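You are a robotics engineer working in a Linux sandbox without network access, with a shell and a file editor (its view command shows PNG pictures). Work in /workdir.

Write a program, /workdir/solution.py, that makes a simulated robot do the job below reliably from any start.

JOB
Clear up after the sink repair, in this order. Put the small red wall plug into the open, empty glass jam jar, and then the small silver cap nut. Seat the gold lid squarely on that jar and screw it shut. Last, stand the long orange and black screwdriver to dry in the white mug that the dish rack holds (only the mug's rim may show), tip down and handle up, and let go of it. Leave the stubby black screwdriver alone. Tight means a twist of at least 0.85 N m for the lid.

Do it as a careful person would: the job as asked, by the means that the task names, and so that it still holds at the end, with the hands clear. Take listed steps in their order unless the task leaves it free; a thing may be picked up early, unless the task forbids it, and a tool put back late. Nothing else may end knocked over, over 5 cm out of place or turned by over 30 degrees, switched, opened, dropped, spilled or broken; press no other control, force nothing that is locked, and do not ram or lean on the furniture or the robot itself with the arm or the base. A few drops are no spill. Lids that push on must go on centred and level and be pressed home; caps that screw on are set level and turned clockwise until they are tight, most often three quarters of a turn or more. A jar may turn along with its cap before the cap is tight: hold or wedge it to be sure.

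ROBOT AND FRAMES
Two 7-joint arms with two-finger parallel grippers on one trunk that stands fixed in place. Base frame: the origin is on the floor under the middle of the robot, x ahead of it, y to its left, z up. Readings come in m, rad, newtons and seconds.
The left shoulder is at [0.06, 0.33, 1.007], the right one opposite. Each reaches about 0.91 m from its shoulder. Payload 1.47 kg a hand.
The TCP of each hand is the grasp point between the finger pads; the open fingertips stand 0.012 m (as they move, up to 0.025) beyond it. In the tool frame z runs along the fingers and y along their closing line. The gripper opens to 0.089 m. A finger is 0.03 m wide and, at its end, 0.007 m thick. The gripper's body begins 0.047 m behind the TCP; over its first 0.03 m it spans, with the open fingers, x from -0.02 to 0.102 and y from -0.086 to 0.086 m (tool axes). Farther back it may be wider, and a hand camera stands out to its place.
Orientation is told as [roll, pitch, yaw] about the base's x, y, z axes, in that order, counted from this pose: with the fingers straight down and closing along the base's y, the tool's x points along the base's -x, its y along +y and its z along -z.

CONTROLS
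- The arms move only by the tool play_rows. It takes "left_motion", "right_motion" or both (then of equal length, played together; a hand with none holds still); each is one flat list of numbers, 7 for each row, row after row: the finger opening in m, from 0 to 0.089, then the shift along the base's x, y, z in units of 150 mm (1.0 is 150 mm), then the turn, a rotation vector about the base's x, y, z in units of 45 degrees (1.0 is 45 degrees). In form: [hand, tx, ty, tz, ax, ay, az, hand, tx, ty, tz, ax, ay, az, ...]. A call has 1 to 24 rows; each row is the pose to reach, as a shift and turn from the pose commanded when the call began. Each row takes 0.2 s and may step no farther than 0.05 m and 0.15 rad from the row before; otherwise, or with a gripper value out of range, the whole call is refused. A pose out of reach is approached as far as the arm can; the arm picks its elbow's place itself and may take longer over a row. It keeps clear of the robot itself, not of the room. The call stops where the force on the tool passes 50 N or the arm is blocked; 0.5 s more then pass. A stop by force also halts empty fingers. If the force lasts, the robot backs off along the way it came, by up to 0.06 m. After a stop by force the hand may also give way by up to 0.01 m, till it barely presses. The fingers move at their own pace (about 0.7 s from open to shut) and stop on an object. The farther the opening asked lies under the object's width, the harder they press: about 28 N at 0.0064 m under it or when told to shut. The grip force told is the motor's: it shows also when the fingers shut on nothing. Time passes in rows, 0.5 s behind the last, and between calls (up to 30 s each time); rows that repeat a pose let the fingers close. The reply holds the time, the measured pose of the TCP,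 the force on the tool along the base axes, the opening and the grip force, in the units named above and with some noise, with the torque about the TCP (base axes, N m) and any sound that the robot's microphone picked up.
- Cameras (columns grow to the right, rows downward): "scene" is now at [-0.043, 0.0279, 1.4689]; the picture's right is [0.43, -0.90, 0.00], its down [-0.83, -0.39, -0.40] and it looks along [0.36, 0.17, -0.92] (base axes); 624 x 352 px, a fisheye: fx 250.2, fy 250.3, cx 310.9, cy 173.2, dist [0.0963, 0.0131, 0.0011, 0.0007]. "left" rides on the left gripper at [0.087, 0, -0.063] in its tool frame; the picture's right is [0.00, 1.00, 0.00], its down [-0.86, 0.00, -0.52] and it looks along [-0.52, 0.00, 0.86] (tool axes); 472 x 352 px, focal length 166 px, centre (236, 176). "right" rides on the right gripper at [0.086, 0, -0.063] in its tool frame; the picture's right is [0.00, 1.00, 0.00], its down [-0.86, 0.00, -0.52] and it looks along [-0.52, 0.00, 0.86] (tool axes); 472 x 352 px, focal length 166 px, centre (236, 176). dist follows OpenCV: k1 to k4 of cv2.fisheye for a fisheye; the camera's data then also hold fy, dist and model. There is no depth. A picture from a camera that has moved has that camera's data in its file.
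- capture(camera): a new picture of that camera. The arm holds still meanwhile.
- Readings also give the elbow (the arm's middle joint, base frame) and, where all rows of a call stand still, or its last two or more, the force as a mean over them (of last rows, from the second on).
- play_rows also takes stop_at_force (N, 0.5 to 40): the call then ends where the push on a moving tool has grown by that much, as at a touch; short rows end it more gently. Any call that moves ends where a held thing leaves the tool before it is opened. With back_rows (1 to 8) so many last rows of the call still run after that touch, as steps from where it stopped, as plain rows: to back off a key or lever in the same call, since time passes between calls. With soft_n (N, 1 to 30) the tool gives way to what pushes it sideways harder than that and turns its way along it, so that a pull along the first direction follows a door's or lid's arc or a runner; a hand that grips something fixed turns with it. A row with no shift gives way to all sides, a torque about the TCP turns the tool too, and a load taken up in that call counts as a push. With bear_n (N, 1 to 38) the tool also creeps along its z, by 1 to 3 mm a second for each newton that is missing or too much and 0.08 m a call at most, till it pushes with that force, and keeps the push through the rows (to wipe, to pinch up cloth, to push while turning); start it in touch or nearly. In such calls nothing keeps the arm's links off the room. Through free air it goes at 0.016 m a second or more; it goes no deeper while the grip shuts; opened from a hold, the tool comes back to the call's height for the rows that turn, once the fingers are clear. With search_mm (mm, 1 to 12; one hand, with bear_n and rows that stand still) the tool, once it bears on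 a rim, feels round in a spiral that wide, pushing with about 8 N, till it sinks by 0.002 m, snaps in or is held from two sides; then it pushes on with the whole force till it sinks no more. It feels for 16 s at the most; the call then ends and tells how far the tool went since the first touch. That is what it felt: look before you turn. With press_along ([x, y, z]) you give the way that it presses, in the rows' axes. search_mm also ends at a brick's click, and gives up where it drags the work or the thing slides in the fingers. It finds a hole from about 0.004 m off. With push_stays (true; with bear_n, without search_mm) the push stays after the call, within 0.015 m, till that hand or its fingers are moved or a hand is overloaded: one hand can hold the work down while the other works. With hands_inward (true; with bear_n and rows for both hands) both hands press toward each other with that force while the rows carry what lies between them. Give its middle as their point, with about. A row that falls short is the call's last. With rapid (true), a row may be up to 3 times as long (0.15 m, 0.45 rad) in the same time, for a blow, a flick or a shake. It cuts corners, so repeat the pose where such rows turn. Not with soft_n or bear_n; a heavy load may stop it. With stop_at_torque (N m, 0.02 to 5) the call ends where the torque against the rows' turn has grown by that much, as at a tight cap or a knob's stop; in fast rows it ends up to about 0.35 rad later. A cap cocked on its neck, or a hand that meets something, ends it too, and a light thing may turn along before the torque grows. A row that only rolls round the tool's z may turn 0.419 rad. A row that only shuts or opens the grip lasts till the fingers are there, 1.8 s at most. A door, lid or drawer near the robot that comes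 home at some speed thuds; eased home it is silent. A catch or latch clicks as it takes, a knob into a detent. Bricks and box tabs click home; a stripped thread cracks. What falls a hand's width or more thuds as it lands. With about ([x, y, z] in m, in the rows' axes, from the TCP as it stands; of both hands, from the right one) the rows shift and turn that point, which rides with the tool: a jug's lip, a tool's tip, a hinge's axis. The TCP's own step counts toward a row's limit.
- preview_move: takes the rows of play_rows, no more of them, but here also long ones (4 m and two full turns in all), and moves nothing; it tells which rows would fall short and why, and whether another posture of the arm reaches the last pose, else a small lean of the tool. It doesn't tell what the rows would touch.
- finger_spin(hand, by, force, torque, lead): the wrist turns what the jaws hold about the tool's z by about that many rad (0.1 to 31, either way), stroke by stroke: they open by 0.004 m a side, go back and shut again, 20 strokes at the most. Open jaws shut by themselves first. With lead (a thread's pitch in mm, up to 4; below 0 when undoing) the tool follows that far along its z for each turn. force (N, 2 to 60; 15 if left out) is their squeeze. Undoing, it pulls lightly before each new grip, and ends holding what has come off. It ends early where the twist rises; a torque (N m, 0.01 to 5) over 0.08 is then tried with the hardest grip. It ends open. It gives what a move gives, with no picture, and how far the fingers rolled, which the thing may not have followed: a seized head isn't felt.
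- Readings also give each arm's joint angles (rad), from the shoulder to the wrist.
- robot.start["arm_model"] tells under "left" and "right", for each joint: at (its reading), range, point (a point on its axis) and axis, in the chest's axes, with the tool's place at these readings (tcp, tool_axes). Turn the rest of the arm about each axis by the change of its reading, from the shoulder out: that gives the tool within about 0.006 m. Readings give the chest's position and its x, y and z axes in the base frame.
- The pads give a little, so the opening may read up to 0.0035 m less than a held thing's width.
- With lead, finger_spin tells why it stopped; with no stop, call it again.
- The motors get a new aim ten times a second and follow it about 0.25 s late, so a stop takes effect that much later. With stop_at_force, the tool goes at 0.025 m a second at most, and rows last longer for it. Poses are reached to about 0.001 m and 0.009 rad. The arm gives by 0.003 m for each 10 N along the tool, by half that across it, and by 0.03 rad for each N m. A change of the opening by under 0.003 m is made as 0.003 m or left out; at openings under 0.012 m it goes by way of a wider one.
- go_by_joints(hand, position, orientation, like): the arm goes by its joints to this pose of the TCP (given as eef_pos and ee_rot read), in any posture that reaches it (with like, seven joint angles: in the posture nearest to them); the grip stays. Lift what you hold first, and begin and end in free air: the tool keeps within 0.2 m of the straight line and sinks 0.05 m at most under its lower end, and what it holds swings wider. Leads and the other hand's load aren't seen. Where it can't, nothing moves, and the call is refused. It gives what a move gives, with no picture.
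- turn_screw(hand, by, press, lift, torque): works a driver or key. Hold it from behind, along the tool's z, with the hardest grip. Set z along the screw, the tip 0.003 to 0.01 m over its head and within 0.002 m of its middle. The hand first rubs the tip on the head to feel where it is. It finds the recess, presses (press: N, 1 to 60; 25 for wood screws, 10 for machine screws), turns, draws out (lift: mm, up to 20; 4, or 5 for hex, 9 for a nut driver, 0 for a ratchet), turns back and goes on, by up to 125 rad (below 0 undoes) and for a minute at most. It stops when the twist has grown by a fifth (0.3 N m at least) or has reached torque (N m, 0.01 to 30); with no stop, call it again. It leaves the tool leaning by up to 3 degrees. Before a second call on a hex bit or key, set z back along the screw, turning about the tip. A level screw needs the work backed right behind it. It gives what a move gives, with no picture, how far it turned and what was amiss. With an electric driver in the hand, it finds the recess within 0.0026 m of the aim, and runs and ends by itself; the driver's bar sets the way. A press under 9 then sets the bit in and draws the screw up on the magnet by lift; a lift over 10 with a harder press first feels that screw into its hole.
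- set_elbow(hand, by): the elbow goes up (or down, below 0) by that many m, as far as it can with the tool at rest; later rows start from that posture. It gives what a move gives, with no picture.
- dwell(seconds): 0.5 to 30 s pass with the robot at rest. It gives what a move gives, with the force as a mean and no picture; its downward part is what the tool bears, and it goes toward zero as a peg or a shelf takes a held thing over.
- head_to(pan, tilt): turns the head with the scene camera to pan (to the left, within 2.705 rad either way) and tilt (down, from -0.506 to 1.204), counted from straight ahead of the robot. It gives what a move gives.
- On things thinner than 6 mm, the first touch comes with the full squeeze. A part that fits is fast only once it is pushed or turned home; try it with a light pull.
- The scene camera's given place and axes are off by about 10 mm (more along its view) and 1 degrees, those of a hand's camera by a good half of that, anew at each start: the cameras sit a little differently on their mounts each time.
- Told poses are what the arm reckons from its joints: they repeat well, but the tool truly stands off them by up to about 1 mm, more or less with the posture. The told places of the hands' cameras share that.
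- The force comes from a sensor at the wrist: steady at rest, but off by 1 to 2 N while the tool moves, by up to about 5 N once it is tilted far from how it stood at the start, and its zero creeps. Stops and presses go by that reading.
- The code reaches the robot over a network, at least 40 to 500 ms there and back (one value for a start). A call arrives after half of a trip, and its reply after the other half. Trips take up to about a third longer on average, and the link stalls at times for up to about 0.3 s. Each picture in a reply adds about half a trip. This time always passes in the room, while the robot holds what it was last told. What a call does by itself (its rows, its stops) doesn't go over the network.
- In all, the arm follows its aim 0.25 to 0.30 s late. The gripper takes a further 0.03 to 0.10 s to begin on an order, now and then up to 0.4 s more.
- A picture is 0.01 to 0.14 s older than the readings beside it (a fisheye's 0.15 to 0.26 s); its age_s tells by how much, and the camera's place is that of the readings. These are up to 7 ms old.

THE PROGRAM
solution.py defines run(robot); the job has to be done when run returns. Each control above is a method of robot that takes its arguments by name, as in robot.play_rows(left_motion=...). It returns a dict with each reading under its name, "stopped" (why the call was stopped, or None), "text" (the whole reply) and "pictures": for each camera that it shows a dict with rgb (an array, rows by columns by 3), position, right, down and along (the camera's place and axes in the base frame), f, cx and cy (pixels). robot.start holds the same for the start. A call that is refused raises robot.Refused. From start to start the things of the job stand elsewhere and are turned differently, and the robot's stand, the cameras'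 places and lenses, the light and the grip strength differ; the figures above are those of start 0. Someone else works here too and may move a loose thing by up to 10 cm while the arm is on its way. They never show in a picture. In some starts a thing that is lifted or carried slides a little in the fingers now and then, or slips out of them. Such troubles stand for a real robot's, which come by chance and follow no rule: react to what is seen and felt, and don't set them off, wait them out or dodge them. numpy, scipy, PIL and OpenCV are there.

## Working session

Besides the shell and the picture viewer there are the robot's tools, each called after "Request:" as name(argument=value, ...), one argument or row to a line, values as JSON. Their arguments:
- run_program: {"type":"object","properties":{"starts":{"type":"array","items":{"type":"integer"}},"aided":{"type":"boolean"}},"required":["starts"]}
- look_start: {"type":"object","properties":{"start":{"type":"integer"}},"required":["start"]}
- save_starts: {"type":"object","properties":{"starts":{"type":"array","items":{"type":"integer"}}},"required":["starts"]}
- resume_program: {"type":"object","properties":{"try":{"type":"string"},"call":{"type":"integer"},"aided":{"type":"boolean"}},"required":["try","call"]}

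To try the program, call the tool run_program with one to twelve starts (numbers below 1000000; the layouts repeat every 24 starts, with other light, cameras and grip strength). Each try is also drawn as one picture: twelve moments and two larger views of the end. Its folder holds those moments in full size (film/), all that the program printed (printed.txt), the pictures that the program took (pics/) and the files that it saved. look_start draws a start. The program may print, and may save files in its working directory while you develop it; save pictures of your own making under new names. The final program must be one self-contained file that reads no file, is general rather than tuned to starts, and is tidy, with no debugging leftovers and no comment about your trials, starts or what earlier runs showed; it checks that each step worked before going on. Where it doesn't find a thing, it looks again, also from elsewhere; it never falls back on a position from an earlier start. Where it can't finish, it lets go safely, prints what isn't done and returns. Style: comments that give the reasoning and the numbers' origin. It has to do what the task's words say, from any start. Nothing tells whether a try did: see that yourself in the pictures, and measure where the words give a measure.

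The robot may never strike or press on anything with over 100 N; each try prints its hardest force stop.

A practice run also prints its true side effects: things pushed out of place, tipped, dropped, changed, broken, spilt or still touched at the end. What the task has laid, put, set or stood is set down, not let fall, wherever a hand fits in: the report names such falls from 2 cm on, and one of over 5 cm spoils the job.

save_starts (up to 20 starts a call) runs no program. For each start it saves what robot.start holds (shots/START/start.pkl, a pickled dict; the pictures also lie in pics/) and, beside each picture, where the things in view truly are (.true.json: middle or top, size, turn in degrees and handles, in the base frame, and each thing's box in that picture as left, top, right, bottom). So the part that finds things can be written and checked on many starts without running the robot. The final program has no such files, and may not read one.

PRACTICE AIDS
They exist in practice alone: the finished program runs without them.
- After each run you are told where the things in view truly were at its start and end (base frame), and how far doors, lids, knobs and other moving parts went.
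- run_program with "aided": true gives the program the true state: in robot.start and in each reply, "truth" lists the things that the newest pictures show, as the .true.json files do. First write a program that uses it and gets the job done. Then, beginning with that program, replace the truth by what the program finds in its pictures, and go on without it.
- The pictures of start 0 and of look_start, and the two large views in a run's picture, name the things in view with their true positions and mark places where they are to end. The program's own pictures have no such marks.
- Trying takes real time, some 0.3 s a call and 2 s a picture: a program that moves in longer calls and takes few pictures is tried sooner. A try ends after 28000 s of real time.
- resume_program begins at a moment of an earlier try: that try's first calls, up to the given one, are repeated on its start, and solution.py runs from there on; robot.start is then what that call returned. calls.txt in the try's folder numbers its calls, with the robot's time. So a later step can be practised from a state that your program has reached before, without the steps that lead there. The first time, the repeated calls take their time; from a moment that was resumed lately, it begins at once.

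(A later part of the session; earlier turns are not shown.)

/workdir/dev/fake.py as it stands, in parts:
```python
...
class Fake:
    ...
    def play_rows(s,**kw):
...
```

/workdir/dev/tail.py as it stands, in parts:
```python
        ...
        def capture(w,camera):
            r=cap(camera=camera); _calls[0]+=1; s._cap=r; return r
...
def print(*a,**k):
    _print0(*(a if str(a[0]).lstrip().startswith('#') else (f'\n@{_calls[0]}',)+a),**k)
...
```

```bash
cd /workdir; sed -n 1380,1694p solution.py
```

```text
            return
        touch = hand.pose
        if jar_hangs_on(hand, lid_only):
            hand.feel(touch, before=0.02)
            return
    raise Trouble("the lid did not go down over the jar's neck")


def lid_is_seated(room):
    """Look for the lid on the jar and feel its height. One that sits high is taken off again."""
    looked = room.look_down(room.things["jar"].p, 0.24)
    sight = looked and LID_ON_JAR.near(looked[1], room.top, room.things["jar"].p, 0.03)
    if not sight:
        return False
    # Fingertips 40 mm apart touch near the lid's edge, so they find a high side too.
    hand, feeler = looked[0], 0.04
    tops = [Pose([*sight.p[:2], room.top + LID_TOP + finger_reach(feeler)], downward(yaw))
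            for yaw in ALL_ROUND[::3]]
    hand.grip(feeler)
    plan = hand.plan([(0, [top.moved(0.04 * UP), top]) for top in tops], WIDE_OPEN, 0.005, ["jar"])
    hand.follow(plan)
    above, top = plan.poses
    hand.way_out = [above]
    late = hand.feel(top, before=0.02)
    hand.withdraw()
    if late is None:
        return False
    if late > -0.002:       # twice what the robot's poses may be off by
        room.account_for("lid")
        room.stencils["jar"] = LID_ON_JAR
        room.things["jar"] = sight
        return True
    grasp, depth = GRASPS["lid"], 0.012     # the pads take most of the lid's 15 mm
    hand.grip(grasp.opening)
    hand.way_out = [above]
    hand.move(top.moved((-late - depth) * UP), step=0.01, stop_at_force=3)
    width = hand.grip(0)
    if not grasp.narrowest < width < grasp.widest:
        hand.grip(grasp.opening)
        raise Trouble("the lid sits askew on the jar and could not be taken")
    middle = (finger_reach(width) + LID_HEIGHT - STENCILS["lid"].height - depth) * UP
    hand.load = Load("lid", Pose(middle, hand.pose.R.T), width, grasp)
    room.account_for("lid")
    hand.withdraw()
    lay_down(room, hand)
    raise Trouble("the lid sat high on the jar")


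def seat_lid(room):
    def options(hand, jar):
        for yaw in ALL_ROUND[::3]:
            seated = hand.carrying(Pose([*jar.p[:2], room.top + LID_ON_JAR.height], turn(UP, yaw)))
            # Standing back from the jar, the camera sees its collar past the lid.
            look = seated.moved(0.06 * UP - 0.06 * heading(bearing(seated.R[:, 0])))
            yield 0, [look, seated.moved(LID_HOVER * UP), seated]

    if "jar" in room.things and room.fell_near("lid", room.things["jar"].p) and lid_is_seated(room):
        return
    hand, plan = fetch(room, "lid", options)
    lower_lid(hand, plan.poses[-1])
    let_go(hand, 0.02)
    room.lose("lid", hand.pose.p)
    hand.withdraw()
    if not lid_is_seated(room):
        raise Trouble("the lid does not show on the jar")


TIGHT = 0.85    # N m, as the job says
TWIST_ERROR = 0.04      # of the wrist's reading
TWIST_ENOUGH = TIGHT + 0.1      # allows for the thread's own drag (0.05) as well
TWIST_AIM = TIGHT + 0.15        # about the most that the pads hold without slipping


def hold_jar(room):
    """Grip the jar's body from the side, under the lid; returns the hand."""
    jar = room.things["jar"].p
    for hand in room.hands:
        room.park(hand.other)
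        options = []
        for yaw, dip in itertools.product(np.arange(-1.7, 0.4, 0.15), (0.03, 0.12)):
            # At 58 mm the level hand clears the counter and stays under the jar's shoulder.
            hold = Pose([*jar[:2], room.top + 0.058], level(hand.side * yaw, dip)).backed(0.005)
            options.append((2 * dip, [hold.backed(0.07).moved(0.06 * UP), hold.backed(0.07), hold]))
        hand.grip(WIDE_OPEN)
        plan = hand.plan(options, WIDE_OPEN, 0.005, ["jar"])
        if plan:
            high, beside, hold = plan.poses
            hand.follow(plan)
            hand.way_out = [high]
            hand.move(beside, stop_at_force=5)
            hand.way_out = [beside, high]
            hand.move(hold, step=0.01, stop_at_force=3)
            if not 0.07 < hand.grip(0) < 0.079:     # it is 76 mm wide
                raise Trouble("the fingers did not close on the jar")
            return hand
    raise Trouble("neither hand has room to hold the jar")


def twist_lid(hand, first, last):
    """Turn the lid clockwise in strokes between two poses; returns the greatest twist."""
    sweep, best, stalled = np.linalg.norm(first.step_to(last)[1]), 0.0, 0
    tight = False
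    # Three full turns are more than any jam jar's thread has.
    for _ in range(int(6 * np.pi / sweep)):
        hand.move(first, step=0.01, swing=0.3)
        hand.move(first)
        zero, turned, before = hand.reading("moment")[2], 0.0, best
        if not GRASPS["lid"].narrowest < hand.grip(0) < GRASPS["lid"].widest:
            raise Trouble("the fingers did not close on the lid")
        while turned < sweep - 0.01 and not tight:
            # Once the lid bites, the twist grows by up to 0.2 N m in 0.06 rad. The push keeps
            # the lid on its thread; where the grips slip, more of it makes the counter help.
            turned = min(sweep, turned + (0.3 if best < 0.15 else 0.06))
            hand.line(Pose(hand.pose.p, turn(UP, -turned) @ first.R), swing=0.08, hold=2,
                      bear_n=4 + 4 * min(stalled, 2))
            twist = hand.reading("moment")[2] - zero
            # A twist that falls means that a grip slips: no use going on with enough in hand.
            tight = twist >= TWIST_AIM or best > max(twist, TWIST_ENOUGH)
            best = max(best, twist)
        hand.grip(GRASPS["lid"].opening - 0.004)
        stalled += best > 0.5 and best < before + 0.15
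        if tight or stalled > 4:
            break
    return best


def screw_lid(room):
    looked = room.look_down(room.where("jar").p, 0.24)
    if looked and not room.notice(looked[1], "jar"):
        room.doubt("jar")
        room.where("jar")
    try:
        holder = hold_jar(room)
        hand, jar, grasp = holder.other, room.things["jar"].p, GRASPS["lid"]
        # The pads cover the lid down to 1.5 mm over its foot. The camera is best kept on the
        # side away from the holding hand.
        z = room.top + LID_SEAT + 0.0015 + finger_reach(grasp.closed)
        away = bearing(-holder.pose.R[:, 2])
        hand.grip(grasp.opening - 0.004)
        plan = hand.plan([
            (1 - half, [Pose([*jar[:2], z + 0.08], downward(yaw + half))]
             + [Pose([*jar[:2], z], downward(yaw + part * half)) for part in (1, 0.5, 0, -0.5, -1)])
            for yaw in away + np.array([0, 0.3, -0.3, 0.6, -0.6])
            for half in (0.75, 0.6, 0.45, 0.3)], grasp.closed, 0.004, ["jar"])
        hand.follow(plan)
        # The holding fingers have centred the jar between them.
        sight = LID_ON_JAR.near(hand.look(room.top + LID_TOP), room.top, jar, 0.02)
        if not sight:
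            raise Trouble("the lid does not show on the held jar")
        room.things["jar"] = sight
        first, last = (plan.poses[k].moved((sight.p - jar) * [1, 1, 0]) for k in (1, -1))
        hand.move(first.moved(0.03 * UP))
        hand.way_out = [Pose(first.p + 0.08 * UP, plan.poses[3].R)]
        twist = twist_lid(hand, first, last)
    finally:
        # The upper hand leaves first, and the jar is let go before its holder backs away.
        for hand in sorted(room.hands, key=lambda hand: hand.pose.R[2, 2]):
            if hand.way_out:
                hand.grip(WIDE_OPEN)
                hand.withdraw()
                room.park(hand)
    if twist < TIGHT + TWIST_ERROR:
        raise Trouble(f"the lid's twist only came to {twist:.2f} N m")
    print(f"The lid was tightened with {twist:.2f} N m.")


# ---------------------------------------------------------------- the screwdriver

# The handle is the heavy end, so the driver has to lean on something. It is set down
# leaning 13 degrees toward the rack's front rail, which runs 53 mm before the mug's middle,
# and a little along it, so that it settles between the rail and the mug's rim.
DRIVER_DOWN = unit(np.array([0.21, 0.10, -1.0]))
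DRIVER_FOOT = np.array([-0.009, -0.010, MUG_FLOOR - MUG_HEIGHT])    # from the rim's middle
DRIVER_SLIDE = 0.042    # half of the black grip and half of a pad; beyond it is the thinner cap


def look_at_mug(room, back):
    """A picture from over the rack's rail, about `back` before the mug."""
    x, y, _ = room.mug
    view = room.left.look_from([
        (5 * (far - back) + abs(yaw + 0.4),
         [camera_at([x - far, y + 0.03, room.top + 0.33 + 0.3 * far], level(yaw, dip))])
        for far in back + np.array([0, 0.04, 0.08])
        for yaw in (-0.7, -0.4, -0.1) for dip in (0.4, 0.6)])
    if view is None:
        raise Trouble("the left hand has no room to look at the mug")
    return view


def driver_stands(room, view):
    """Whether the handle's end shows on some line that runs in by the mug's mouth to its floor."""
    def disc(z, radius, cell):
        points = grid(-radius, radius + 1e-6, -radius, radius + 1e-6, z, cell).reshape(-1, 3)
        return room.mug + points[np.hypot(*points.T[:2]) <= radius]

    mouth, floor = disc(0, 0.034, 0.002), disc(MUG_FLOOR - MUG_HEIGHT, 0.028, 0.014)
    down = unit(floor[:, None] - mouth).reshape(-1, 3)
    grips = np.repeat(floor, len(mouth), 0) - DRIVER_TIP * down
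    return HANDLE_END.scores(view, grips, down[..., None]).max() > HANDLE_END.least


def upright(hand, tip, down, yaw):
    """The pose that has the held driver's tip there and pointing `down`, fingers toward yaw."""
    def frame(along, ahead):
        side = unit(np.cross(along, ahead))
        return np.c_[along, side, np.cross(along, side)]

    R = frame(down, heading(yaw)) @ frame(hand.load.pose.R[:, 0], UP).T
    return Pose(tip - R @ hand.load.pose.to_base(DRIVER_TIP * X), R)


def driver_options(room, hand):
    """Ways to turn the driver upright low over the open counter and carry it into the mug."""
    # The tip clears the rail and the caddy even if the driver has slid to its grip's end.
    over = np.array([*room.mug[:2], room.top + RAIL_HEIGHT + DRIVER_SLIDE])
    for dx, dy in itertools.product((-0.17, -0.21, -0.25), (-0.13, -0.05, -0.21, 0.02)):
        high = over + [dx, dy, 0]
        if room.gaps(high - np.outer([0.17, 0.11, 0], UP)).min() < 0.05:
            continue
        for yaw in np.arange(-1.1, 0.3, 0.15):
            final = upright(hand, room.mug + DRIVER_FOOT + [0.005, 0, 0.008], DRIVER_DOWN, yaw)
            yield 3 * apart((dx, dy), (-0.21, -0.13)), [
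                upright(hand, high - 0.16 * UP, -UP, yaw), upright(hand, high, -UP, yaw),
                upright(hand, over, -UP, yaw),
                upright(hand, over - 0.11 * UP, unit(DRIVER_DOWN - UP), yaw),
                final, final.backed(0.08).moved(0.01 * UP)]


def stand_driver(room):
    if (room.fell_near("driver", room.mug)
            and any(driver_stands(room, look_at_mug(room, back)) for back in (0.14, 0.2))):
        return
    if "driver" in room.loose:
        # Seen from close by, the mug's place is surer than from the survey's far look.
        sight = STENCILS["mug"].near(look_at_mug(room, 0.04), room.top, room.mug, 0.03)
        room.mug = sight.p if sight else room.mug
    hand = get(room, "driver", [room.left])
    plan = hand.plan(driver_options(room, hand), 0.055, 0.005, touching=True)
    hand.follow(plan)
    _, high, over, inside, final, _ = plan.poses
    hand.move(high, step=0.04)
    # The grip's flutes change the opening by up to 2 mm, the cap at its end by 8.
    if hand.width < hand.load.width - 0.003:
        slid = hand.load.pose.moved(DRIVER_SLIDE * hand.load.pose.R[:, 0])
        hand.load = hand.load._replace(pose=slid, width=hand.width)
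        lay_down(room, hand)
        raise Trouble("the driver slid down in the fingers")
    hand.way_out = [high]
    hand.move(over, step=0.04)
    hand.way_out = [over, high]
    hand.move(inside, step=0.01, stop_at_force=3)
    hand.way_out = [inside, over, high]
    if hand.line(final, 0.005, stop_at_force=3):
        # The tip is under the rim by now; one that has slid down meets the floor early.
        hand.move(Pose([*final.p[:2], hand.pose.p[2] + 0.008], final.R), step=0.005)
    # Lean it on the rail and stand it on the floor by touch, so that nothing falls on release.
    if hand.feel(hand.pose.moved(-0.005 * X), beyond=0.02, force=2) is None:
        raise Trouble("the driver's handle did not come to the rail")
    hand.move(hand.pose.moved(0.001 * X))
    if hand.feel(Pose([*hand.pose.p[:2], final.p[2] - 0.008], final.R), before=0.07) is None:
        raise Trouble("the driver's tip did not reach the mug's floor")
    let_go(hand, 0.02)
    room.lose("driver", room.mug)
    hand.way_out = [hand.pose.backed(0.08).moved(0.01 * UP)]
    hand.withdraw()
    room.call("dwell", seconds=2)   # it may still be settling
    if not driver_stands(room, hand.look()):
        raise Trouble("the driver does not show upright in the mug")


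# ---------------------------------------------------------------- the whole job

STEPS = [("find the things", Room.survey),
         ("put the wall plug into the jar", partial(put_in_jar, name="plug")),
         ("put the cap nut into the jar", partial(put_in_jar, name="nut")),
         ("seat the lid", seat_lid),
         ("screw the lid tight", screw_lid),
         ("stand the screwdriver in the mug", stand_driver)]


def clear_hands(room, empty):
    """Bring both hands into free air and, with `empty`, lay down what they hold."""
    for hand, _ in itertools.product(room.hands, range(3)):
        try:
            hand.withdraw()
            if empty and hand.load:
                lay_down(room, hand)
        except Trouble as trouble:
            print(f"While clearing the {hand.name} hand: {trouble}.")


def persevere(room, what, step):
    """Try a step until it has worked, starting each time from what is then seen."""
    for failures in range(12):      # enough for several slips, each with its search
        room.shake = 0.2 * max(failures - 1, 0)
        try:
            step(room)
            return True
        except Trouble as trouble:
            print(f"Trying to {what}: {trouble}.")
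            # The first new try keeps the grip; the one after it takes the thing afresh.
            clear_hands(room, empty=failures % 2 == 1)
    return False


def run(robot):
    room = Room(robot)
    left_to_do = list(STEPS)
    # The steps have an order, so none is begun while the one before it is undone.
    while left_to_do and persevere(room, *left_to_do[0]):
        left_to_do.pop(0)
    clear_hands(room, empty=True)
    persevere(room, "take the hands away", lambda room: [room.park(hand) for hand in room.hands])
    print("Not done: " + "; ".join(what for what, _ in left_to_do) + "." if left_to_do
          else "All steps are done.")
```

```bash
cd /workdir; ls runs/030_start107/pics | grep png | tr '\n' ' '; echo; sed -n 1,110p runs/030_start107/calls.txt | cut -c1-200
```

```text
000_left.png 000_right.png 000_scene.png 003_left.png 006_left.png 008_left.png 011_left.png 013_left.png 017_left.png 020_left.png 023_left.png 027_right.png 029_right.png 031_right.png 034_right.png 036_right.png 038_right.png 045_left.png 052_left.png 059_left.png 067_left.png 077_left.png 080_left.png 088_left.png 095_right.png 107_right.png 110_right.png 120_right.png 123_right.png 130_right.png 134_right.png 144_right.png 156_right.png 165_right.png 175_right.png 219_left.png 222_left.png 234_left.png 236_left.png 239_left.png 261_left.png 
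1 2.8 s go_by_joints
2 4.2 s go_by_joints
3 4.4 s capture
4 6.1 s go_by_joints
5 6.3 s capture
6 8.9 s go_by_joints
7 9.1 s capture
8 11.7 s go_by_joints
9 11.9 s capture
10 13.7 s go_by_joints
11 13.9 s capture
12 15.5 s go_by_joints
13 17.3 s go_by_joints
14 17.5 s capture
15 20.3 s go_by_joints
16 22.3 s go_by_joints
17 22.5 s capture
18 24.2 s go_by_joints
19 24.4 s capture
20 27.0 s go_by_joints
21 29.0 s go_by_joints
22 29.1 s capture
23 30.9 s go_by_joints
24 31.1 s capture
25 33.5 s go_by_joints
26 33.7 s capture
27 36.3 s go_by_joints
28 36.5 s capture
29 38.3 s go_by_joints
30 38.5 s capture
31 40.9 s go_by_joints
32 41.1 s capture
33 73.2 s go_by_joints
34 76.2 s go_by_joints
35 77.8 s go_by_joints
36 79.4 s play_rows
37 79.5 s capture
38 81.2 s play_rows
39 83.9 s play_rows
40 85.2 s play_rows
41 86.3 s go_by_joints
42 87.2 s play_rows
43 87.3 s capture
44 89.0 s play_rows
45 91.6 s play_rows
46 92.9 s play_rows
47 94.0 s go_by_joints
48 94.9 s play_rows
49 95.1 s capture
50 96.7 s play_rows
51 99.3 s play_rows
52 100.7 s play_rows
53 102.0 s go_by_joints
54 102.9 s play_rows
55 103.0 s capture
56 104.9 s play_rows
57 108.9 s play_rows
58 110.5 s play_rows
59 111.5 s play_rows
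60 112.6 s play_rows
61 114.5 s play_rows
62 118.1 s go_by_joints
63 118.3 s capture
64 119.8 s play_rows
65 123.7 s play_rows
66 124.0 s capture
67 125.2 s play_rows
68 126.3 s play_rows
69 128.5 s play_rows
70 130.6 s go_by_joints
71 132.2 s play_rows
72 132.4 s capture
73 135.1 s go_by_joints
74 136.8 s go_by_joints
75 139.6 s go_by_joints
76 141.6 s go_by_joints
77 142.9 s play_rows
78 143.1 s capture
79 144.8 s play_rows
80 148.7 s play_rows
81 150.7 s play_rows
82 151.6 s play_rows
83 152.9 s play_rows
84 154.5 s play_rows
85 156.4 s play_rows
86 158.1 s go_by_joints
87 159.4 s play_rows
88 159.6 s capture
89 163.8 s go_by_joints
90 165.5 s play_rows
91 165.7 s capture
92 166.8 s play_rows
93 170.8 s play_rows
94 173.0 s play_rows
95 173.9 s play_rows
96 175.0 s play_rows
97 176.9 s play_rows
98 178.8 s go_by_joints
99 178.9 s capture
100 181.2 s play_rows
101 185.2 s play_rows
102 185.4 s capture
103 186.6 s play_rows
104 188.0 s play_rows
105 190.1 s play_rows
106 192.1 s go_by_joints
107 193.6 s play_rows
108 193.8 s capture
109 197.4 s go_by_joints
110 198.9 s play_rows
```

```bash
cd /workdir; python3 - <<'EOF'
import cv2,numpy as np
def sheet(run,names,out):
    ims=[]
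    for n in names:
        im=cv2.imread(f'runs/{run}/pics/{n}.png'); cv2.putText(im,n,(4,14),0,0.5,(0,255,255),1); ims.append(im)
    while len(ims)%3: ims.append(ims[0]*0)
    cv2.imwrite(out,np.vstack([np.hstack(ims[i:i+3]) for i in range(0,len(ims),3)]))
sheet('030_start107',['029_right','045_left','052_left','059_left','067_left','095_right'],'/tmp/p107.png')
EOF
sed -n 400,600p solution.py
```

```text
                return way[1:]
        return None

    def route(self, goal):
        """The postures by which to reach the goal posture, or None if no way is found."""
        ends = self.arm.forward(np.array([self.posture, goal]))[0]
        # A load is carried low and without wide swings where that can be done, so that
        # it lands on the counter and stays there if it slips.
        carefully = [(0.02, 0.04), (0.012, 0.08)] if self.load else [(0.025, 1.0)]
        ways = (self.join(self.posture, goal, least, (ends.min(0) - leeway, ends.max(0) + leeway))
                for least, leeway in carefully + [(0.012, 1.0)])
        return next(filter(None, ways), None)

    def swing_to(self, q, halvings=3):
        """Go straight to a posture. A way that the robot refuses whole is taken in halves."""
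        pose = self.arm.pose_at(q)
        angles = Rotation.from_matrix(pose.R @ FINGERS_DOWN).as_euler("xyz")
        try:
            stopped = self.room.call("go_by_joints", hand=self.name, position=pose.p.tolist(),
                                     orientation=angles.tolist(), like=q.tolist())
        except Trouble:
            if not halvings:
                raise
            for part in ((self.posture + q) / 2, q):
                self.swing_to(part, halvings - 1)
            return
        self.check_load()
        if stopped:
            raise Trouble(f"the {self.name} arm was stopped: {stopped}")

    def follow(self, plan):
        """Go to a plan's first pose."""
        if plan is None:
            raise Trouble(f"the {self.name} hand has no room or reach for its next pose")
        for q in plan.way:
            self.swing_to(q)

    def line(self, goal, step=0.03, swing=0.12, hold=0, **stops):
        """Move straight, by at most `step` and `swing` a row. Returns why it stopped early.

        `hold` more rows stand still at the end, which makes the force reading a mean.
        """
        while True:
            shift, twist = self.pose.step_to(goal)
            count = int(max(np.linalg.norm(shift) / step, np.linalg.norm(twist) / swing)) + 1
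            parts = [k / count for k in range(1, min(count, 24 - hold) + 1)]
            rows = [[self.asked, *(part * shift / 0.15), *(part * twist / (np.pi / 4))]
                    for part in parts + parts[-1:] * hold]
            stopped = self.room.call(
                "play_rows", **{f"{self.name}_motion": np.ravel(rows).tolist()}, **stops)
            self.check_load()
            if "out of reach" in self.room.reply["text"]:
                return stopped or "out of reach"
            if stopped or parts[-1] == 1:
                return stopped

    def move(self, goal, **how):
        """Move straight where nothing is expected in the way."""
        stopped = self.line(goal, **how)
        if stopped:
            raise Trouble(f"the {self.name} hand did not get through: {stopped}")

    def feel(self, goal, before=0.006, beyond=0.008, force=3.0):
        """Come up to a pose at which a touch is due. Returns how much later it came, or None.

        A stop acts 0.25 s late, so the stretch round the goal is taken at 7 mm a second.
        """
        length = np.linalg.norm(goal.p - self.pose.p)
        way = (goal.p - self.pose.p) / length
        touched = (length > before + 0.002
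                   and self.line(goal.moved(-before * way), 0.01, stop_at_force=force)
                   or self.line(goal.moved(beyond * way), 0.0014, stop_at_force=force))
        return (self.pose.p - goal.p) @ way if touched and touched != "out of reach" else None

    def withdraw(self):
        """Leave a tight place by the way that was noted on going in."""
        while self.way_out:
            self.line(self.way_out[0], step=0.015)
            self.way_out.pop(0)

    def check_load(self):
        """The thing is lost if the fingers shut well past its thinner ends (3/4 of its width)."""
        if self.load and self.width < 0.6 * self.load.width:
            name, self.load = self.load.name, None
            self.room.lose(name, self.pose.p)
            raise Trouble(f"the {name} slipped out of the fingers")

    def grip(self, opening):
        """Set the fingers; a single row lasts until they are there."""
        self.asked = float(np.clip(opening, 0, WIDE_OPEN))
        self.room.call("play_rows", **{f"{self.name}_motion": [self.asked] + [0.0] * 6})
        return self.width

    def look(self, above=0.0):
        """A picture, in which the parts of the robot that are higher than `above` are masked."""
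        picture = self.room.robot.capture(camera=self.name)["pictures"][self.name]
        own = self.shape(loaded=False)
        others, other_radii = self.other.arm.balls(self.other.posture[None], self.other.shape())
        centres = np.r_[self.pose.to_base(own[:, :3]), others[0]]
        radii = np.r_[own[:, 3], other_radii]
        high = centres[:, 2] > above
        return View(picture, self.mount, self.room.top, (centres[high], radii[high]))

    def look_from(self, options):
        """A picture from the best of these poses, or None. Empty fingers open, to hide less."""
        self.room.park(self.other)
        plan = self.plan(options, None if self.load else WIDE_OPEN, 0.015)
        if plan is None:
            return None
        self.follow(plan)
        if not self.load and self.asked < WIDE_OPEN:
            self.grip(WIDE_OPEN)
        return self.look()


# ---------------------------------------------------------------- pictures

def ramp(values, none, full):
    """0 at `none`, 1 at `full` and beyond, straight in between."""
    return np.clip((values - none) / (full - none), 0, 1)


def blur(image, sigma):
    return cv2.GaussianBlur(np.float32(image), (0, 0), sigma)


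def grid(x0, x1, y0, y1, z, cell):
    """The points of a level grid; rows run along x and columns along y."""
    x, y = np.meshgrid(np.arange(x0, x1, cell), np.arange(y0, y1, cell), indexing="ij")
    return np.stack([x, y, np.full_like(x, z)], -1)


class View:
    """One hand-camera picture with its geometry and colours.

    Colours are logs of channel ratios, taken relative to the counter's wood in the same
    picture. That cancels each camera's own brightness and colour cast.
    """

    def __init__(self, picture, mount, top, robot_balls):
        axes = np.transpose([picture["right"], picture["down"], picture["along"]])
        self.told = Pose(picture["position"], Rotation.from_matrix(axes).as_matrix())
        self.f = picture["f"]
        self.centre = np.array([picture["cx"], picture["cy"]]) - 0.5
        self.remount(mount)
        logs = np.log(np.float32(picture["rgb"]) + 8)    # + 8 tames the grain in the dark
        pixels = np.stack(np.indices(logs.shape[:2])[::-1], -1)
        self.open = np.float32(~self.hidden(pixels, *robot_balls))
        red, yellow = logs[..., 0] - logs[..., 1], logs[..., 1] - logs[..., 2]
        light = logs.mean(2)
        # Wood is brownish under any cast, and fills most of the counter's front strip.
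        x, y, _ = np.moveaxis(self.on_plane(pixels, top), -1, 0)
        wood = ((self.open > 0) & (red > 0.1) & (red < 0.6) & (yellow > 0) & (yellow < 0.7)
                & (x > 0.3) & (x < 0.8) & (np.abs(y) < 0.6))
        usual = (0.24, 0.25, np.median(light) + 0.4)    # for a picture with no wood in it
        red, yellow, light = (c - (np.median(c[wood]) if wood.sum() > 2000 else u)
                              for c, u in zip((red, yellow, light), usual))
        self.light = light
        self.wood = self.open * (ramp(np.abs(red), 0.2, 0.12) * ramp(light, -1.3, -0.9)
                                 * ramp(np.abs(yellow), 0.3, 0.2))
        # As (red, yellow): the plug is (0.66, -0.12), the orange handle (0.26, 0.12),
        # gold (-0.02, 0.63) and anything grey (-0.2, -0.3). Each map is 0 on wood.
        self.colours = {name: np.float32(self.open * image) for name, image in {
            "red": ramp(np.minimum(red, red - yellow), 0.1, 0.55),
            "orange": (ramp(np.minimum(red, red + yellow), 0.05, 0.25)
                       * ramp(red - yellow, 0.6, 0.4)),
            "gold": ramp(yellow - 1.1 * red, 0.1, 0.5),
            "gilt": ramp(yellow - 1.1 * red, 0.0, 0.3),
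            "grey": ramp(-red - yellow, 0.0, 0.5),
            "steel": ramp(-red - yellow, 0.0, 0.5) * ramp(light, -1.3, -0.7),
            "black": ramp(-red - yellow, 0.05, 0.35) * ramp(light, -0.1, -0.45),
            "white": ramp(logs.min(2), 3.0, 5.5) * ramp(np.ptp(logs, axis=2), 0.55, 0.3),
            "open": 1.0}.items()}
        self.colours["other"] = np.float32(1 - self.wood)

    def remount(self, mount):
        """Correct the told pose by a shift and a rotation vector in the camera's axes."""
        self.pose = Pose(self.told.to_base(mount[:3]), self.told.R @ turn(mount[3:6], 1))

    def rays(self, pixels):
        flat = (pixels - self.centre) / self.f
        return np.concatenate([flat, np.ones_like(flat[..., :1])], -1) @ self.pose.R.T

    def on_plane(self, pixels, z):
        rays = self.rays(pixels)
        return self.pose.p + rays * (z - self.pose.p[2]) / np.minimum(rays[..., 2:], -1e-3)

    def project(self, points):
        local = self.pose.to_local(points)
        return self.centre + self.f * local[..., :2] / np.maximum(local[..., 2:], 1e-4)

    def hidden(self, pixels, centres, radii):
        """Which pixels show the robot itself (worked out for every second pixel)."""
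        rays = self.rays(pixels[::2, ::2])
        rays /= np.linalg.norm(rays, axis=-1, keepdims=True)
        toward = centres - self.pose.p
        far = np.linalg.norm(toward, axis=1)
        seen = far > radii + 0.012      # leaves out the camera's own box
        limit = np.sqrt(far[seen] ** 2 - (radii[seen] + 0.003) ** 2)
        hit = np.uint8((np.float32(rays) @ np.float32(toward[seen].T) > limit).any(-1))
        hit = cv2.morphologyEx(hit, cv2.MORPH_CLOSE, np.ones((9, 9)))
```

View /tmp/p107.png

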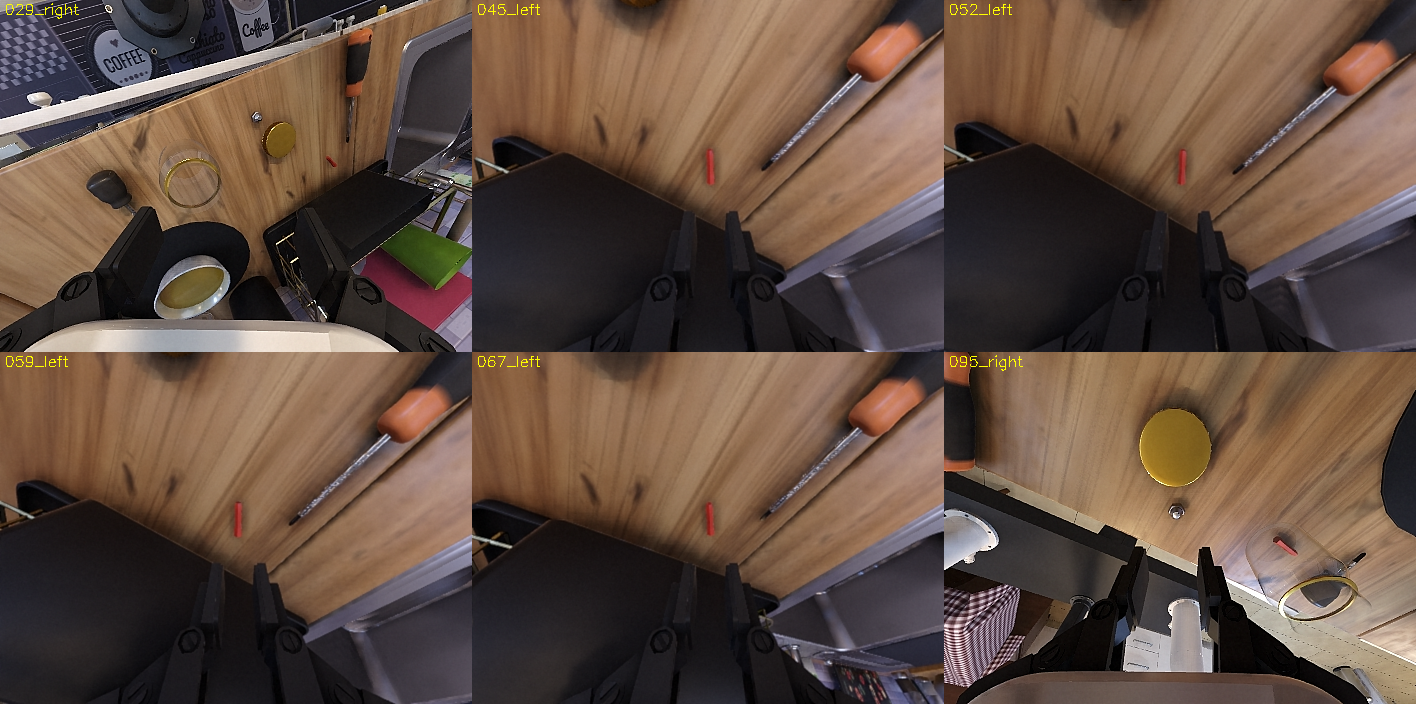

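```bash
cd /workdir; cat dev/mkres.py; cat dev/build.sh; sed -n 880,1020p solution.py; for n in 045 052 059 067; do cat runs/030_start107/pics/${n}_left.json; echo; done
```

```text
"""mkres.py RUN CALL script.py : solution = parts + tail + saved state + script (defines go(room))"""
import sys,pickle,base64,os
run,n,script=sys.argv[1],int(sys.argv[2]),sys.argv[3]
ST=pickle.load(open(f'/workdir/runs/{run}/state.pkl','rb')); st=ST[max(k for k in ST if k<=n)]
os.system('/workdir/dev/build.sh >/dev/null')
with open('/workdir/solution.py','a') as f:
    f.write(open(script).read())
    f.write(f"\nimport base64\ndef _run0(robot):\n    go(_restore(robot,pickle.loads(base64.b64decode({base64.b64encode(pickle.dumps(st))!r})),{n}))\n")
#!/bin/bash
cd /workdir; cat dev/src/p[0-9]_*.py > solution.py; [ "$1" = clean ] || cat dev/${1:-tail}.py >> solution.py; python3 -m py_compile solution.py && wc -l solution.py

def camera_at(place, axes):
    return Pose(place - axes @ CAMERA, axes)


class Room:
    """What is known of the room, and the looking that keeps it known."""

    def __init__(self, robot):
        self.robot, self.reply = robot, robot.start
        self.top = COUNTER_GUESS
        self.mug = None             # the middle of its rim; the furniture counts from it
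        self.surveyed = False
        self.stencils = dict(STENCILS)
        self.loose = set(SHAPES)    # what should be standing or lying on the counter
        self.things = {}            # the latest sight of each of those
        self.doubted = {name: [] for name in SHAPES}    # places where it then was not
        self.dropped = {}           # where a thing left the fingers, till it is found again
        self.dice = np.random.default_rng(0)
        self.shake = 0.0            # noise on the options' costs, so that a new try differs
        self.left, self.right = self.hands = Hand(self, "left"), Hand(self, "right")
        self.left.other, self.right.other = self.right, self.left

    def call(self, control, **arguments):
        """Run a control; returns why it stopped early, or None."""
        try:
            self.reply = getattr(self.robot, control)(**arguments)
        except self.robot.Refused as refusal:
            raise Trouble(f"{control} was refused: {refusal}") from None
        return self.reply["stopped"]

    def counter(self):
        # The door under the counter stands ajar, about 6 cm out from the edge.
        edge = 0.25 if self.mug is None else self.mug[0] + FRONT_EDGE - 0.06
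        return Solid.box(edge, 2, -2, 2, 0, self.top)

    def furniture(self):
        if self.mug is None:    # until the rack is found, keep to the counter's front strip
            return [Solid.box(0.595, 2, -2, 2, 0, 3)]
        x, y, z = *self.mug[:2], self.top
        return ([Solid.box(*np.add(box, (x, x, y, y, z, z))) for box in FURNITURE]
                + [Solid(x + dx, y + dy, 0, z + top, radius) for dx, dy, top, radius in BOWLS])

    def solids_of(self, name):
        sight = self.things[name]
        return [Solid(*(sight.p + (first + last) / 2 * heading(sight.yaw))[:2], 0,
                      self.top + height, radius, (last - first) / 2, 0, sight.yaw)
                for first, last, radius, height in SHAPES[name]]

    def gaps(self, points, ignore=()):
        """Each point's distance to the nearest solid, apart from the counter."""
        solids = self.furniture() + [Solid.box(-0.2, 0.02, -0.08, 0.08, 0, 1.56),   # the head
                                     Solid.box(-0.1, 0.17, -0.45, 0.45, 0, 0.76)]   # the trunk
        solids += [s for name in self.things if name not in ignore for s in self.solids_of(name)]
        if not self.surveyed or "jar" not in self.things:
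            solids.append(Solid.box(0.3, 2, -0.6, 0.35, 0, self.top + 0.105))
        return np.min([solid.distance(points) for solid in solids], 0)

    def spot(self, name, view, near=None):
        """The thing's sight in one picture: close to `near`, or anywhere on the open counter."""
        stencil, (x, y, _) = self.stencils[name], self.mug
        cell = 0.004 if name in ("driver", "stubby") else 0.0025
        if near is None:
            area = x - 0.48, x + 0.1, y - 0.75, y + 0.32
        else:
            area = np.repeat(near[:2], 2) + np.tile([-1, 1], 2) * (stencil.reach + 0.025)
        points = grid(*area, self.top + stencil.height, cell)
        # What shows beyond the counter's edge would spoil a stencil that reaches over it.
        allowed = (view.covers(points) & (points[..., 0] > x + FRONT_EDGE + 0.017)
                   & (points[..., 1] < y + SINK_EDGE + 0.03))
        if near is not None:
            allowed &= np.linalg.norm(points - near, axis=-1) < 0.022
        # What has twice turned out not to be the thing only looks like it.
        allowed &= sum(apart(points.T, place).T < 0.02 for place in self.doubted[name]) < 2
        # A thing cannot be inside the furniture, or inside something bigger.
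        by_size = list(SHAPES)
        bigger = [other for other in by_size[:by_size.index(name)] if other in self.things]
        low = points * [1, 1, 0] + self.top * UP
        margin = 0.016 if stencil is STENCILS["nut"] else 0.003     # a shaft is steel too
        for solid in self.furniture() + [s for other in bigger for s in self.solids_of(other)]:
            allowed[allowed] &= solid.distance(low[allowed]) > margin
        if near is None and "jar" in bigger:    # a glint on its glass would pass for the nut
            rise = (view.pose.p - low) / (view.pose.p[2] - self.top)
            for height in (0.03, 0.06, 0.09):
                allowed &= self.solids_of("jar")[0].distance(low + height * rise) > 0
        if not allowed.any():
            return None
        sight = stencil.find(view, points, allowed)
        # It takes more to believe in a new place than to bear out a known one.
        return sight if sight.score > stencil.least - 0.12 * (near is not None) else None

    def notice(self, view, wanted=None):
        """Bring what one picture shows up to date; returns whether it shows the wanted thing."""
        seen = set()
        for name in [name for name in SHAPES if name in self.loose]:
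            old = self.things.get(name)
            sight = old and self.spot(name, view, old.p)
            if sight:
                # An obstacle keeps its best sight; a target needs the latest.
                self.things[name] = sight if name == wanted or sight.score > old.score else old
            elif not old or view.covers(old.p[None, None]):
                sight = self.spot(name, view)
                if sight and (not old or name == wanted or sight.score > 0.7):
                    self.things[name] = sight
            if sight:
                seen.add(name)
        return wanted in seen

    def park(self, hand):
        """Take a hand out to its side, clear of the counter and of the other arm's work."""
        place = np.array([0.33, 0.52 * hand.side, self.top + 0.27])
        if np.linalg.norm(hand.pose.p - place) > 0.03:
            hand.follow(hand.plan([(0, [Pose(place, downward(yaw))]) for yaw in ALL_ROUND[::4]]))

    def calibrate(self, hand):
        """Look over the counter with one hand and calibrate its camera; returns the views."""
        self.park(hand.other)
        side, views = hand.side, []
        # The things lie around the middle and to the right; on the left the sink begins.
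        middle = np.array([0, 0 if side > 0 else -0.08, self.top])
        for shift in (0, -0.05 * Y * side, -0.04 * X):
            for place, yaw, pitch, roll in SURVEY:
                place = middle + shift + np.multiply(place, (1, side, 1))
                plan = hand.plan([
                    (abs(off), [Pose(place, downward(side * yaw + off, pitch, side * roll))])
                    for off in either_way(0.25, 2)])
                if plan and plan.cost < 1.5:
                    hand.follow(plan)
                    views.append(hand.look())
            mount, top, agreeing = calibrate(views, self.top)
            if agreeing >= 60:      # many times the seven unknowns
                hand.mount, self.top = mount, top
                return views
        raise Trouble(f"the {hand.name} camera could not be calibrated on the counter")

    def find_mug(self):
        """Find the mug from afar, over the rack's rail, from two places that must agree."""
        hand, sights = self.left, []
        for y, height in ((0.10, 0.42), (0.25, 0.42), (-0.02, 0.45), (0.17, 0.47), (0.33, 0.45)):
            pose = camera_at(np.array([0.52, y, self.top + height]), level(-0.3, 0.6))
            hand.follow(hand.plan([(0, [pose])]))
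{"position": [0.5531, 0.0582, 1.1029], "right": [-0.5102, 0.8546, -0.097], "down": [0.7086, 0.4816, 0.5157], "along": [0.4874, 0.1945, -0.8513], "f": 166.4, "cx": 236.0, "cy": 176.0, "age_s": 0.046}
{"position": [0.5553, 0.0526, 1.1027], "right": [-0.5698, 0.8161, -0.0965], "down": [0.6725, 0.5305, 0.5159], "along": [0.4723, 0.2291, -0.8511], "f": 166.4, "cx": 236.0, "cy": 176.0, "age_s": 0.035}
{"position": [0.5534, 0.0555, 1.1027], "right": [-0.5451, 0.8324, -0.1003], "down": [0.6878, 0.5124, 0.5141], "along": [0.4793, 0.2112, -0.8518], "f": 166.4, "cx": 236.0, "cy": 176.0, "age_s": 0.042}
{"position": [0.5395, 0.0332, 1.0893], "right": [-0.5012, 0.8653, 0.0004], "down": [0.6653, 0.3851, 0.6396], "along": [0.5533, 0.3209, -0.7687], "f": 166.4, "cx": 236.0, "cy": 176.0, "age_s": 0.021}
```

```bash
cd /workdir; cp solution.py dev/final_v1.py; sed -n 835,880p solution.py; cat > solution.py <<'EOF'
import numpy as np
from scipy.spatial.transform import Rotation
def run(robot):
    r=robot.start
    def show(r):
        print(r['stopped'],*[(k,np.round(r['left_'+k],4).tolist()) for k in ('eef_pos','ee_rot','force','moment','joint angles','elbow','grip_width')])
    show(r)
    R=Rotation.from_euler('xyz',r['left_ee_rot']).as_matrix()@np.diag([-1.,1,-1])
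    d=R[:,2]*0.080
    rows=[[0.02,*(k/9*d/0.15),0,0,0] for k in range(1,10)]
    r=robot.play_rows(left_motion=np.ravel(rows).tolist(),stop_at_force=3.0); show(r); print(r['text'])
    robot.capture(camera='left')
    robot.head_to(pan=0.1,tilt=0.75)
    robot.capture(camera='scene')
    robot.capture(camera='right')
    r=robot.dwell(seconds=1); show(r)
EOF
```

```text
# In the jar things lean on each other and on the glass, so only a spot of colour is asked for.
IN_JAR = {
    "plug": Stencil(0.008, [0.0], 0.5,
                    ("red", 0.5, *arcs(1, 0.001, 0.003), *arcs(1, 0.010, 0.014))),
    "nut": Stencil(0.010, [0.0], 0.62,
                   ("steel", 0.5, *arcs(1, 0.002, 0.005, 0.007), *arcs(3, 0.012, 0.015))),
}

# Of a driver in the mug, the rack lets only the handle's end show: its cap, with the black
# grip under it and no more orange round it.
HANDLE_END = Stencil(0.0, ALL_ROUND, 0.85, (
    "orange", 0.5, strip(-0.039, -0.030, -0.009, 0, 0.009, rod=0.014),
    strip(-0.018, -0.009, -0.008, 0, 0.008, rod=0.016), strip(-0.039, -0.030, 0.021, 0.025),
    strip(-0.039, -0.030, -0.021, -0.025), strip(-0.062, -0.056, -0.008, 0, 0.008)))

# ---------------------------------------------------------------- the room

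CAMERA = np.array([0.087, 0.0, -0.063])     # in the tool frame
REACH_DOWN = 0.76       # the arm's 0.91 m, less what a hand that points down takes away
RAIL_HEIGHT = 0.158     # of the rack's basket

# The furniture as boxes (x0, x1, y0, y1, bottom, top), measured from the middle of the
# mug and from the counter, and rounded outward.
FURNITURE = [
    (-0.107, -0.05, -0.215, 0.02, 0, 0.156),    # the caddy on the rack's front
    (-0.072, 0.3, -0.285, 0.14, 0, 0.025),      # the rack's tray
    (-0.06, 0.3, -0.285, 0.14, 0, RAIL_HEIGHT),     # its basket
    (-0.03, 0.3, -0.29, -0.245, 0, 0.195),      # its two handles
    (-0.03, 0.3, 0.10, 0.145, 0, 0.195),
    (0.04, 0.3, -0.02, 0.10, 0, 0.222),         # the green beaker
    (0.15, 1, -2, 2, 0, 1),                     # the board and the wall
    (0.04, 0.3, -1.0, -0.285, 0, 0.36),         # the utensils and the jars beside them
    (-0.08, 0.3, 0.25, 0.5, 0, 0.34),           # the tap
    (-0.14, 1, -2, 2, 0.49, 2),                 # the wall cupboard with its handles
]
BOWLS = [(-0.08, -0.455, 0.058, 0.072), (-0.05, -0.653, 0.07, 0.085)]   # x, y, top, radius
FRONT_EDGE, SINK_EDGE = -0.40, 0.13     # x of the counter's edge and y of the sink's, likewise

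# Poses (TCP, yaw, pitch, roll) over the counter's front strip for the left hand, mirrored
# for the right. Turning about all three axes is what shows a camera's mounting error.
SURVEY = [((0.50, 0.15, 0.24), 0.1, 0, 0), ((0.47, 0.12, 0.19), 0.3, -0.1, -0.4),
          ((0.49, 0.04, 0.21), 1.3, -0.1, 0), ((0.47, 0.04, 0.20), 2.6, -0.2, 0),
          ((0.49, 0.12, 0.23), 3.2, -0.45, 0), ((0.49, 0.08, 0.21), 4.4, -0.1, 0)]
```

Request:
resume_program(
  try="030_start107",
  call=38,
)

```text
start 107: the program ran to its end; ended at 88 s after 6 calls; force stops 0; side effects: dish rack is still touched; picture: runs/031_start107/film.png
truly, at the start (base frame, m): empty jam jar middle [0.484, -0.208, 0.979], turned -57.0 degrees; cap nut middle [0.465, -0.072, 0.938], turned 91.0 degrees; cross screwdriver middle [0.504, 0.138, 0.945], turned -1.0 degrees; lid middle [0.52, -0.04, 0.937], turned 0.0 degrees; stubby screwdriver middle [0.49, -0.31, 0.946], turned 0.0 degrees
truly, at the end (base frame, m): wall plug middle [0.633, 0.087, 0.935], turned -58.0 degrees; empty jam jar middle [0.484, -0.208, 0.979], turned -57.0 degrees; cross screwdriver middle [0.504, 0.138, 0.945], turned -1.0 degrees; lid middle [0.52, -0.04, 0.937], turned 0.0 degrees; dish rack middle [0.832, 0.077, 1.025], turned 0.0 degrees; steel bowl middle [0.84, -0.02, 1.008], turned 0.0 degrees; green beaker middle [0.885, 0.19, 1.053], turned 0.0 degrees; pink chopping board middle [0.959, 0.14, 1.071], turned 0.0 degrees; stubby screwdriver middle [0.49, -0.31, 0.946], turned 0.0 degrees; dip bowl middle [0.705, -0.305, 0.96], turned 0.0 degrees; nylon skimmer middle [0.885, -0.216, 1.091], turned -74.0 degrees; nylon spatula middle [0.928, -0.169, 1.124], turned 7.0 degrees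; frying pan middle [0.61, -0.1, 0.703], turned 60.0 degrees; round table mat middle [0.725, -0.315, 0.931], turned 0.0 degrees; black utensil crock middle [0.922, -0.225, 1.03], turned 0.0 degrees
truly, parts that move: glass wall cupboard flap turns from 0 (shut) to 85 (open) degrees: 0 at the start, 0 to 0 on the way, 0 at the end; sink tap spout turns from 0 (shut) to 60 (open) degrees: 0 at the start, 0 to 0 on the way, 0 at the end
None ('eef_pos', [0.6279, 0.0968, 1.0398]) ('ee_rot', [-0.098, 0.0, 0.607]) ('force', [0.1, 0.2, 0.1]) ('moment', [-0.02, 0.03, 0.0]) ('joint angles', [0.379, 0.422, -0.014, 1.295, 0.061, 1.344, -2.178]) ('elbow', [0.2159, 0.269, 1.2529]) ('grip_width', 0.0195)
stopped in row 6 (left hand): the force on the tool changed by as much as was asked; the commanded pose now lies on the row's line, as far along as the tool got ('eef_pos', [0.6302, 0.0937, 1.0032]) ('ee_rot', [-0.099, -0.002, 0.608]) ('force', [-0.6, -0.3, 0.9]) ('moment', [0.06, -0.08, 0.01]) ('joint angles', [0.377, 0.429, -0.005, 1.389, 0.058, 1.239, -2.178]) ('elbow', [0.2179, 0.268, 1.2509]) ('grip_width', 0.0195)
time: 83.9
left_eef_pos: [0.6302, 0.0937, 1.0032]
left_ee_rot: [-0.099, -0.002, 0.608]
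left_force: [-0.6, -0.3, 0.9]
left_moment: [0.06, -0.08, 0.01]
left_grip_width: 0.0195
left_finger_force: 0.0
left_joint angles: [0.377, 0.429, -0.005, 1.389, 0.058, 1.239, -2.178]
left_elbow: [0.2179, 0.268, 1.2509]
right_eef_pos: [0.33, -0.5201, 1.199]
right_ee_rot: [0.0, 0.0, 0.698]
right_force: [0.5, -0.4, 0.6]
right_moment: [0.06, 0.08, 0.0]
right_grip_width: 0.0888
right_finger_force: 0.0
right_joint angles: [-0.609, -0.394, -0.003, 1.752, 0.0, 1.784, 1.831]
right_elbow: [0.007, -0.2929, 1.2979]
left joints allow a turn about the tool's z of: [0.873, -5.585]
chest position: [0.0001, -0.0001, 1.0071]
chest axes: [[1.0, 0.0, 0.0], [0.0, 1.0, 0.0], [0.0, 0.0, 1.0]]
head pan, tilt: [0.11, 0.504]
stopped in row 6 (left hand): the force on the tool changed by as much as was asked; the commanded pose now lies on the row's line, as far along as the tool got
None ('eef_pos', [0.6304, 0.094, 1.0033]) ('ee_rot', [-0.099, -0.002, 0.607]) ('force', [-0.6, -0.1, 1.0]) ('moment', [0.04, -0.08, 0.02]) ('joint angles', [0.377, 0.431, -0.005, 1.388, 0.059, 1.241, -2.178]) ('elbow', [0.2179, 0.268, 1.2509]) ('grip_width', 0.0195)
```

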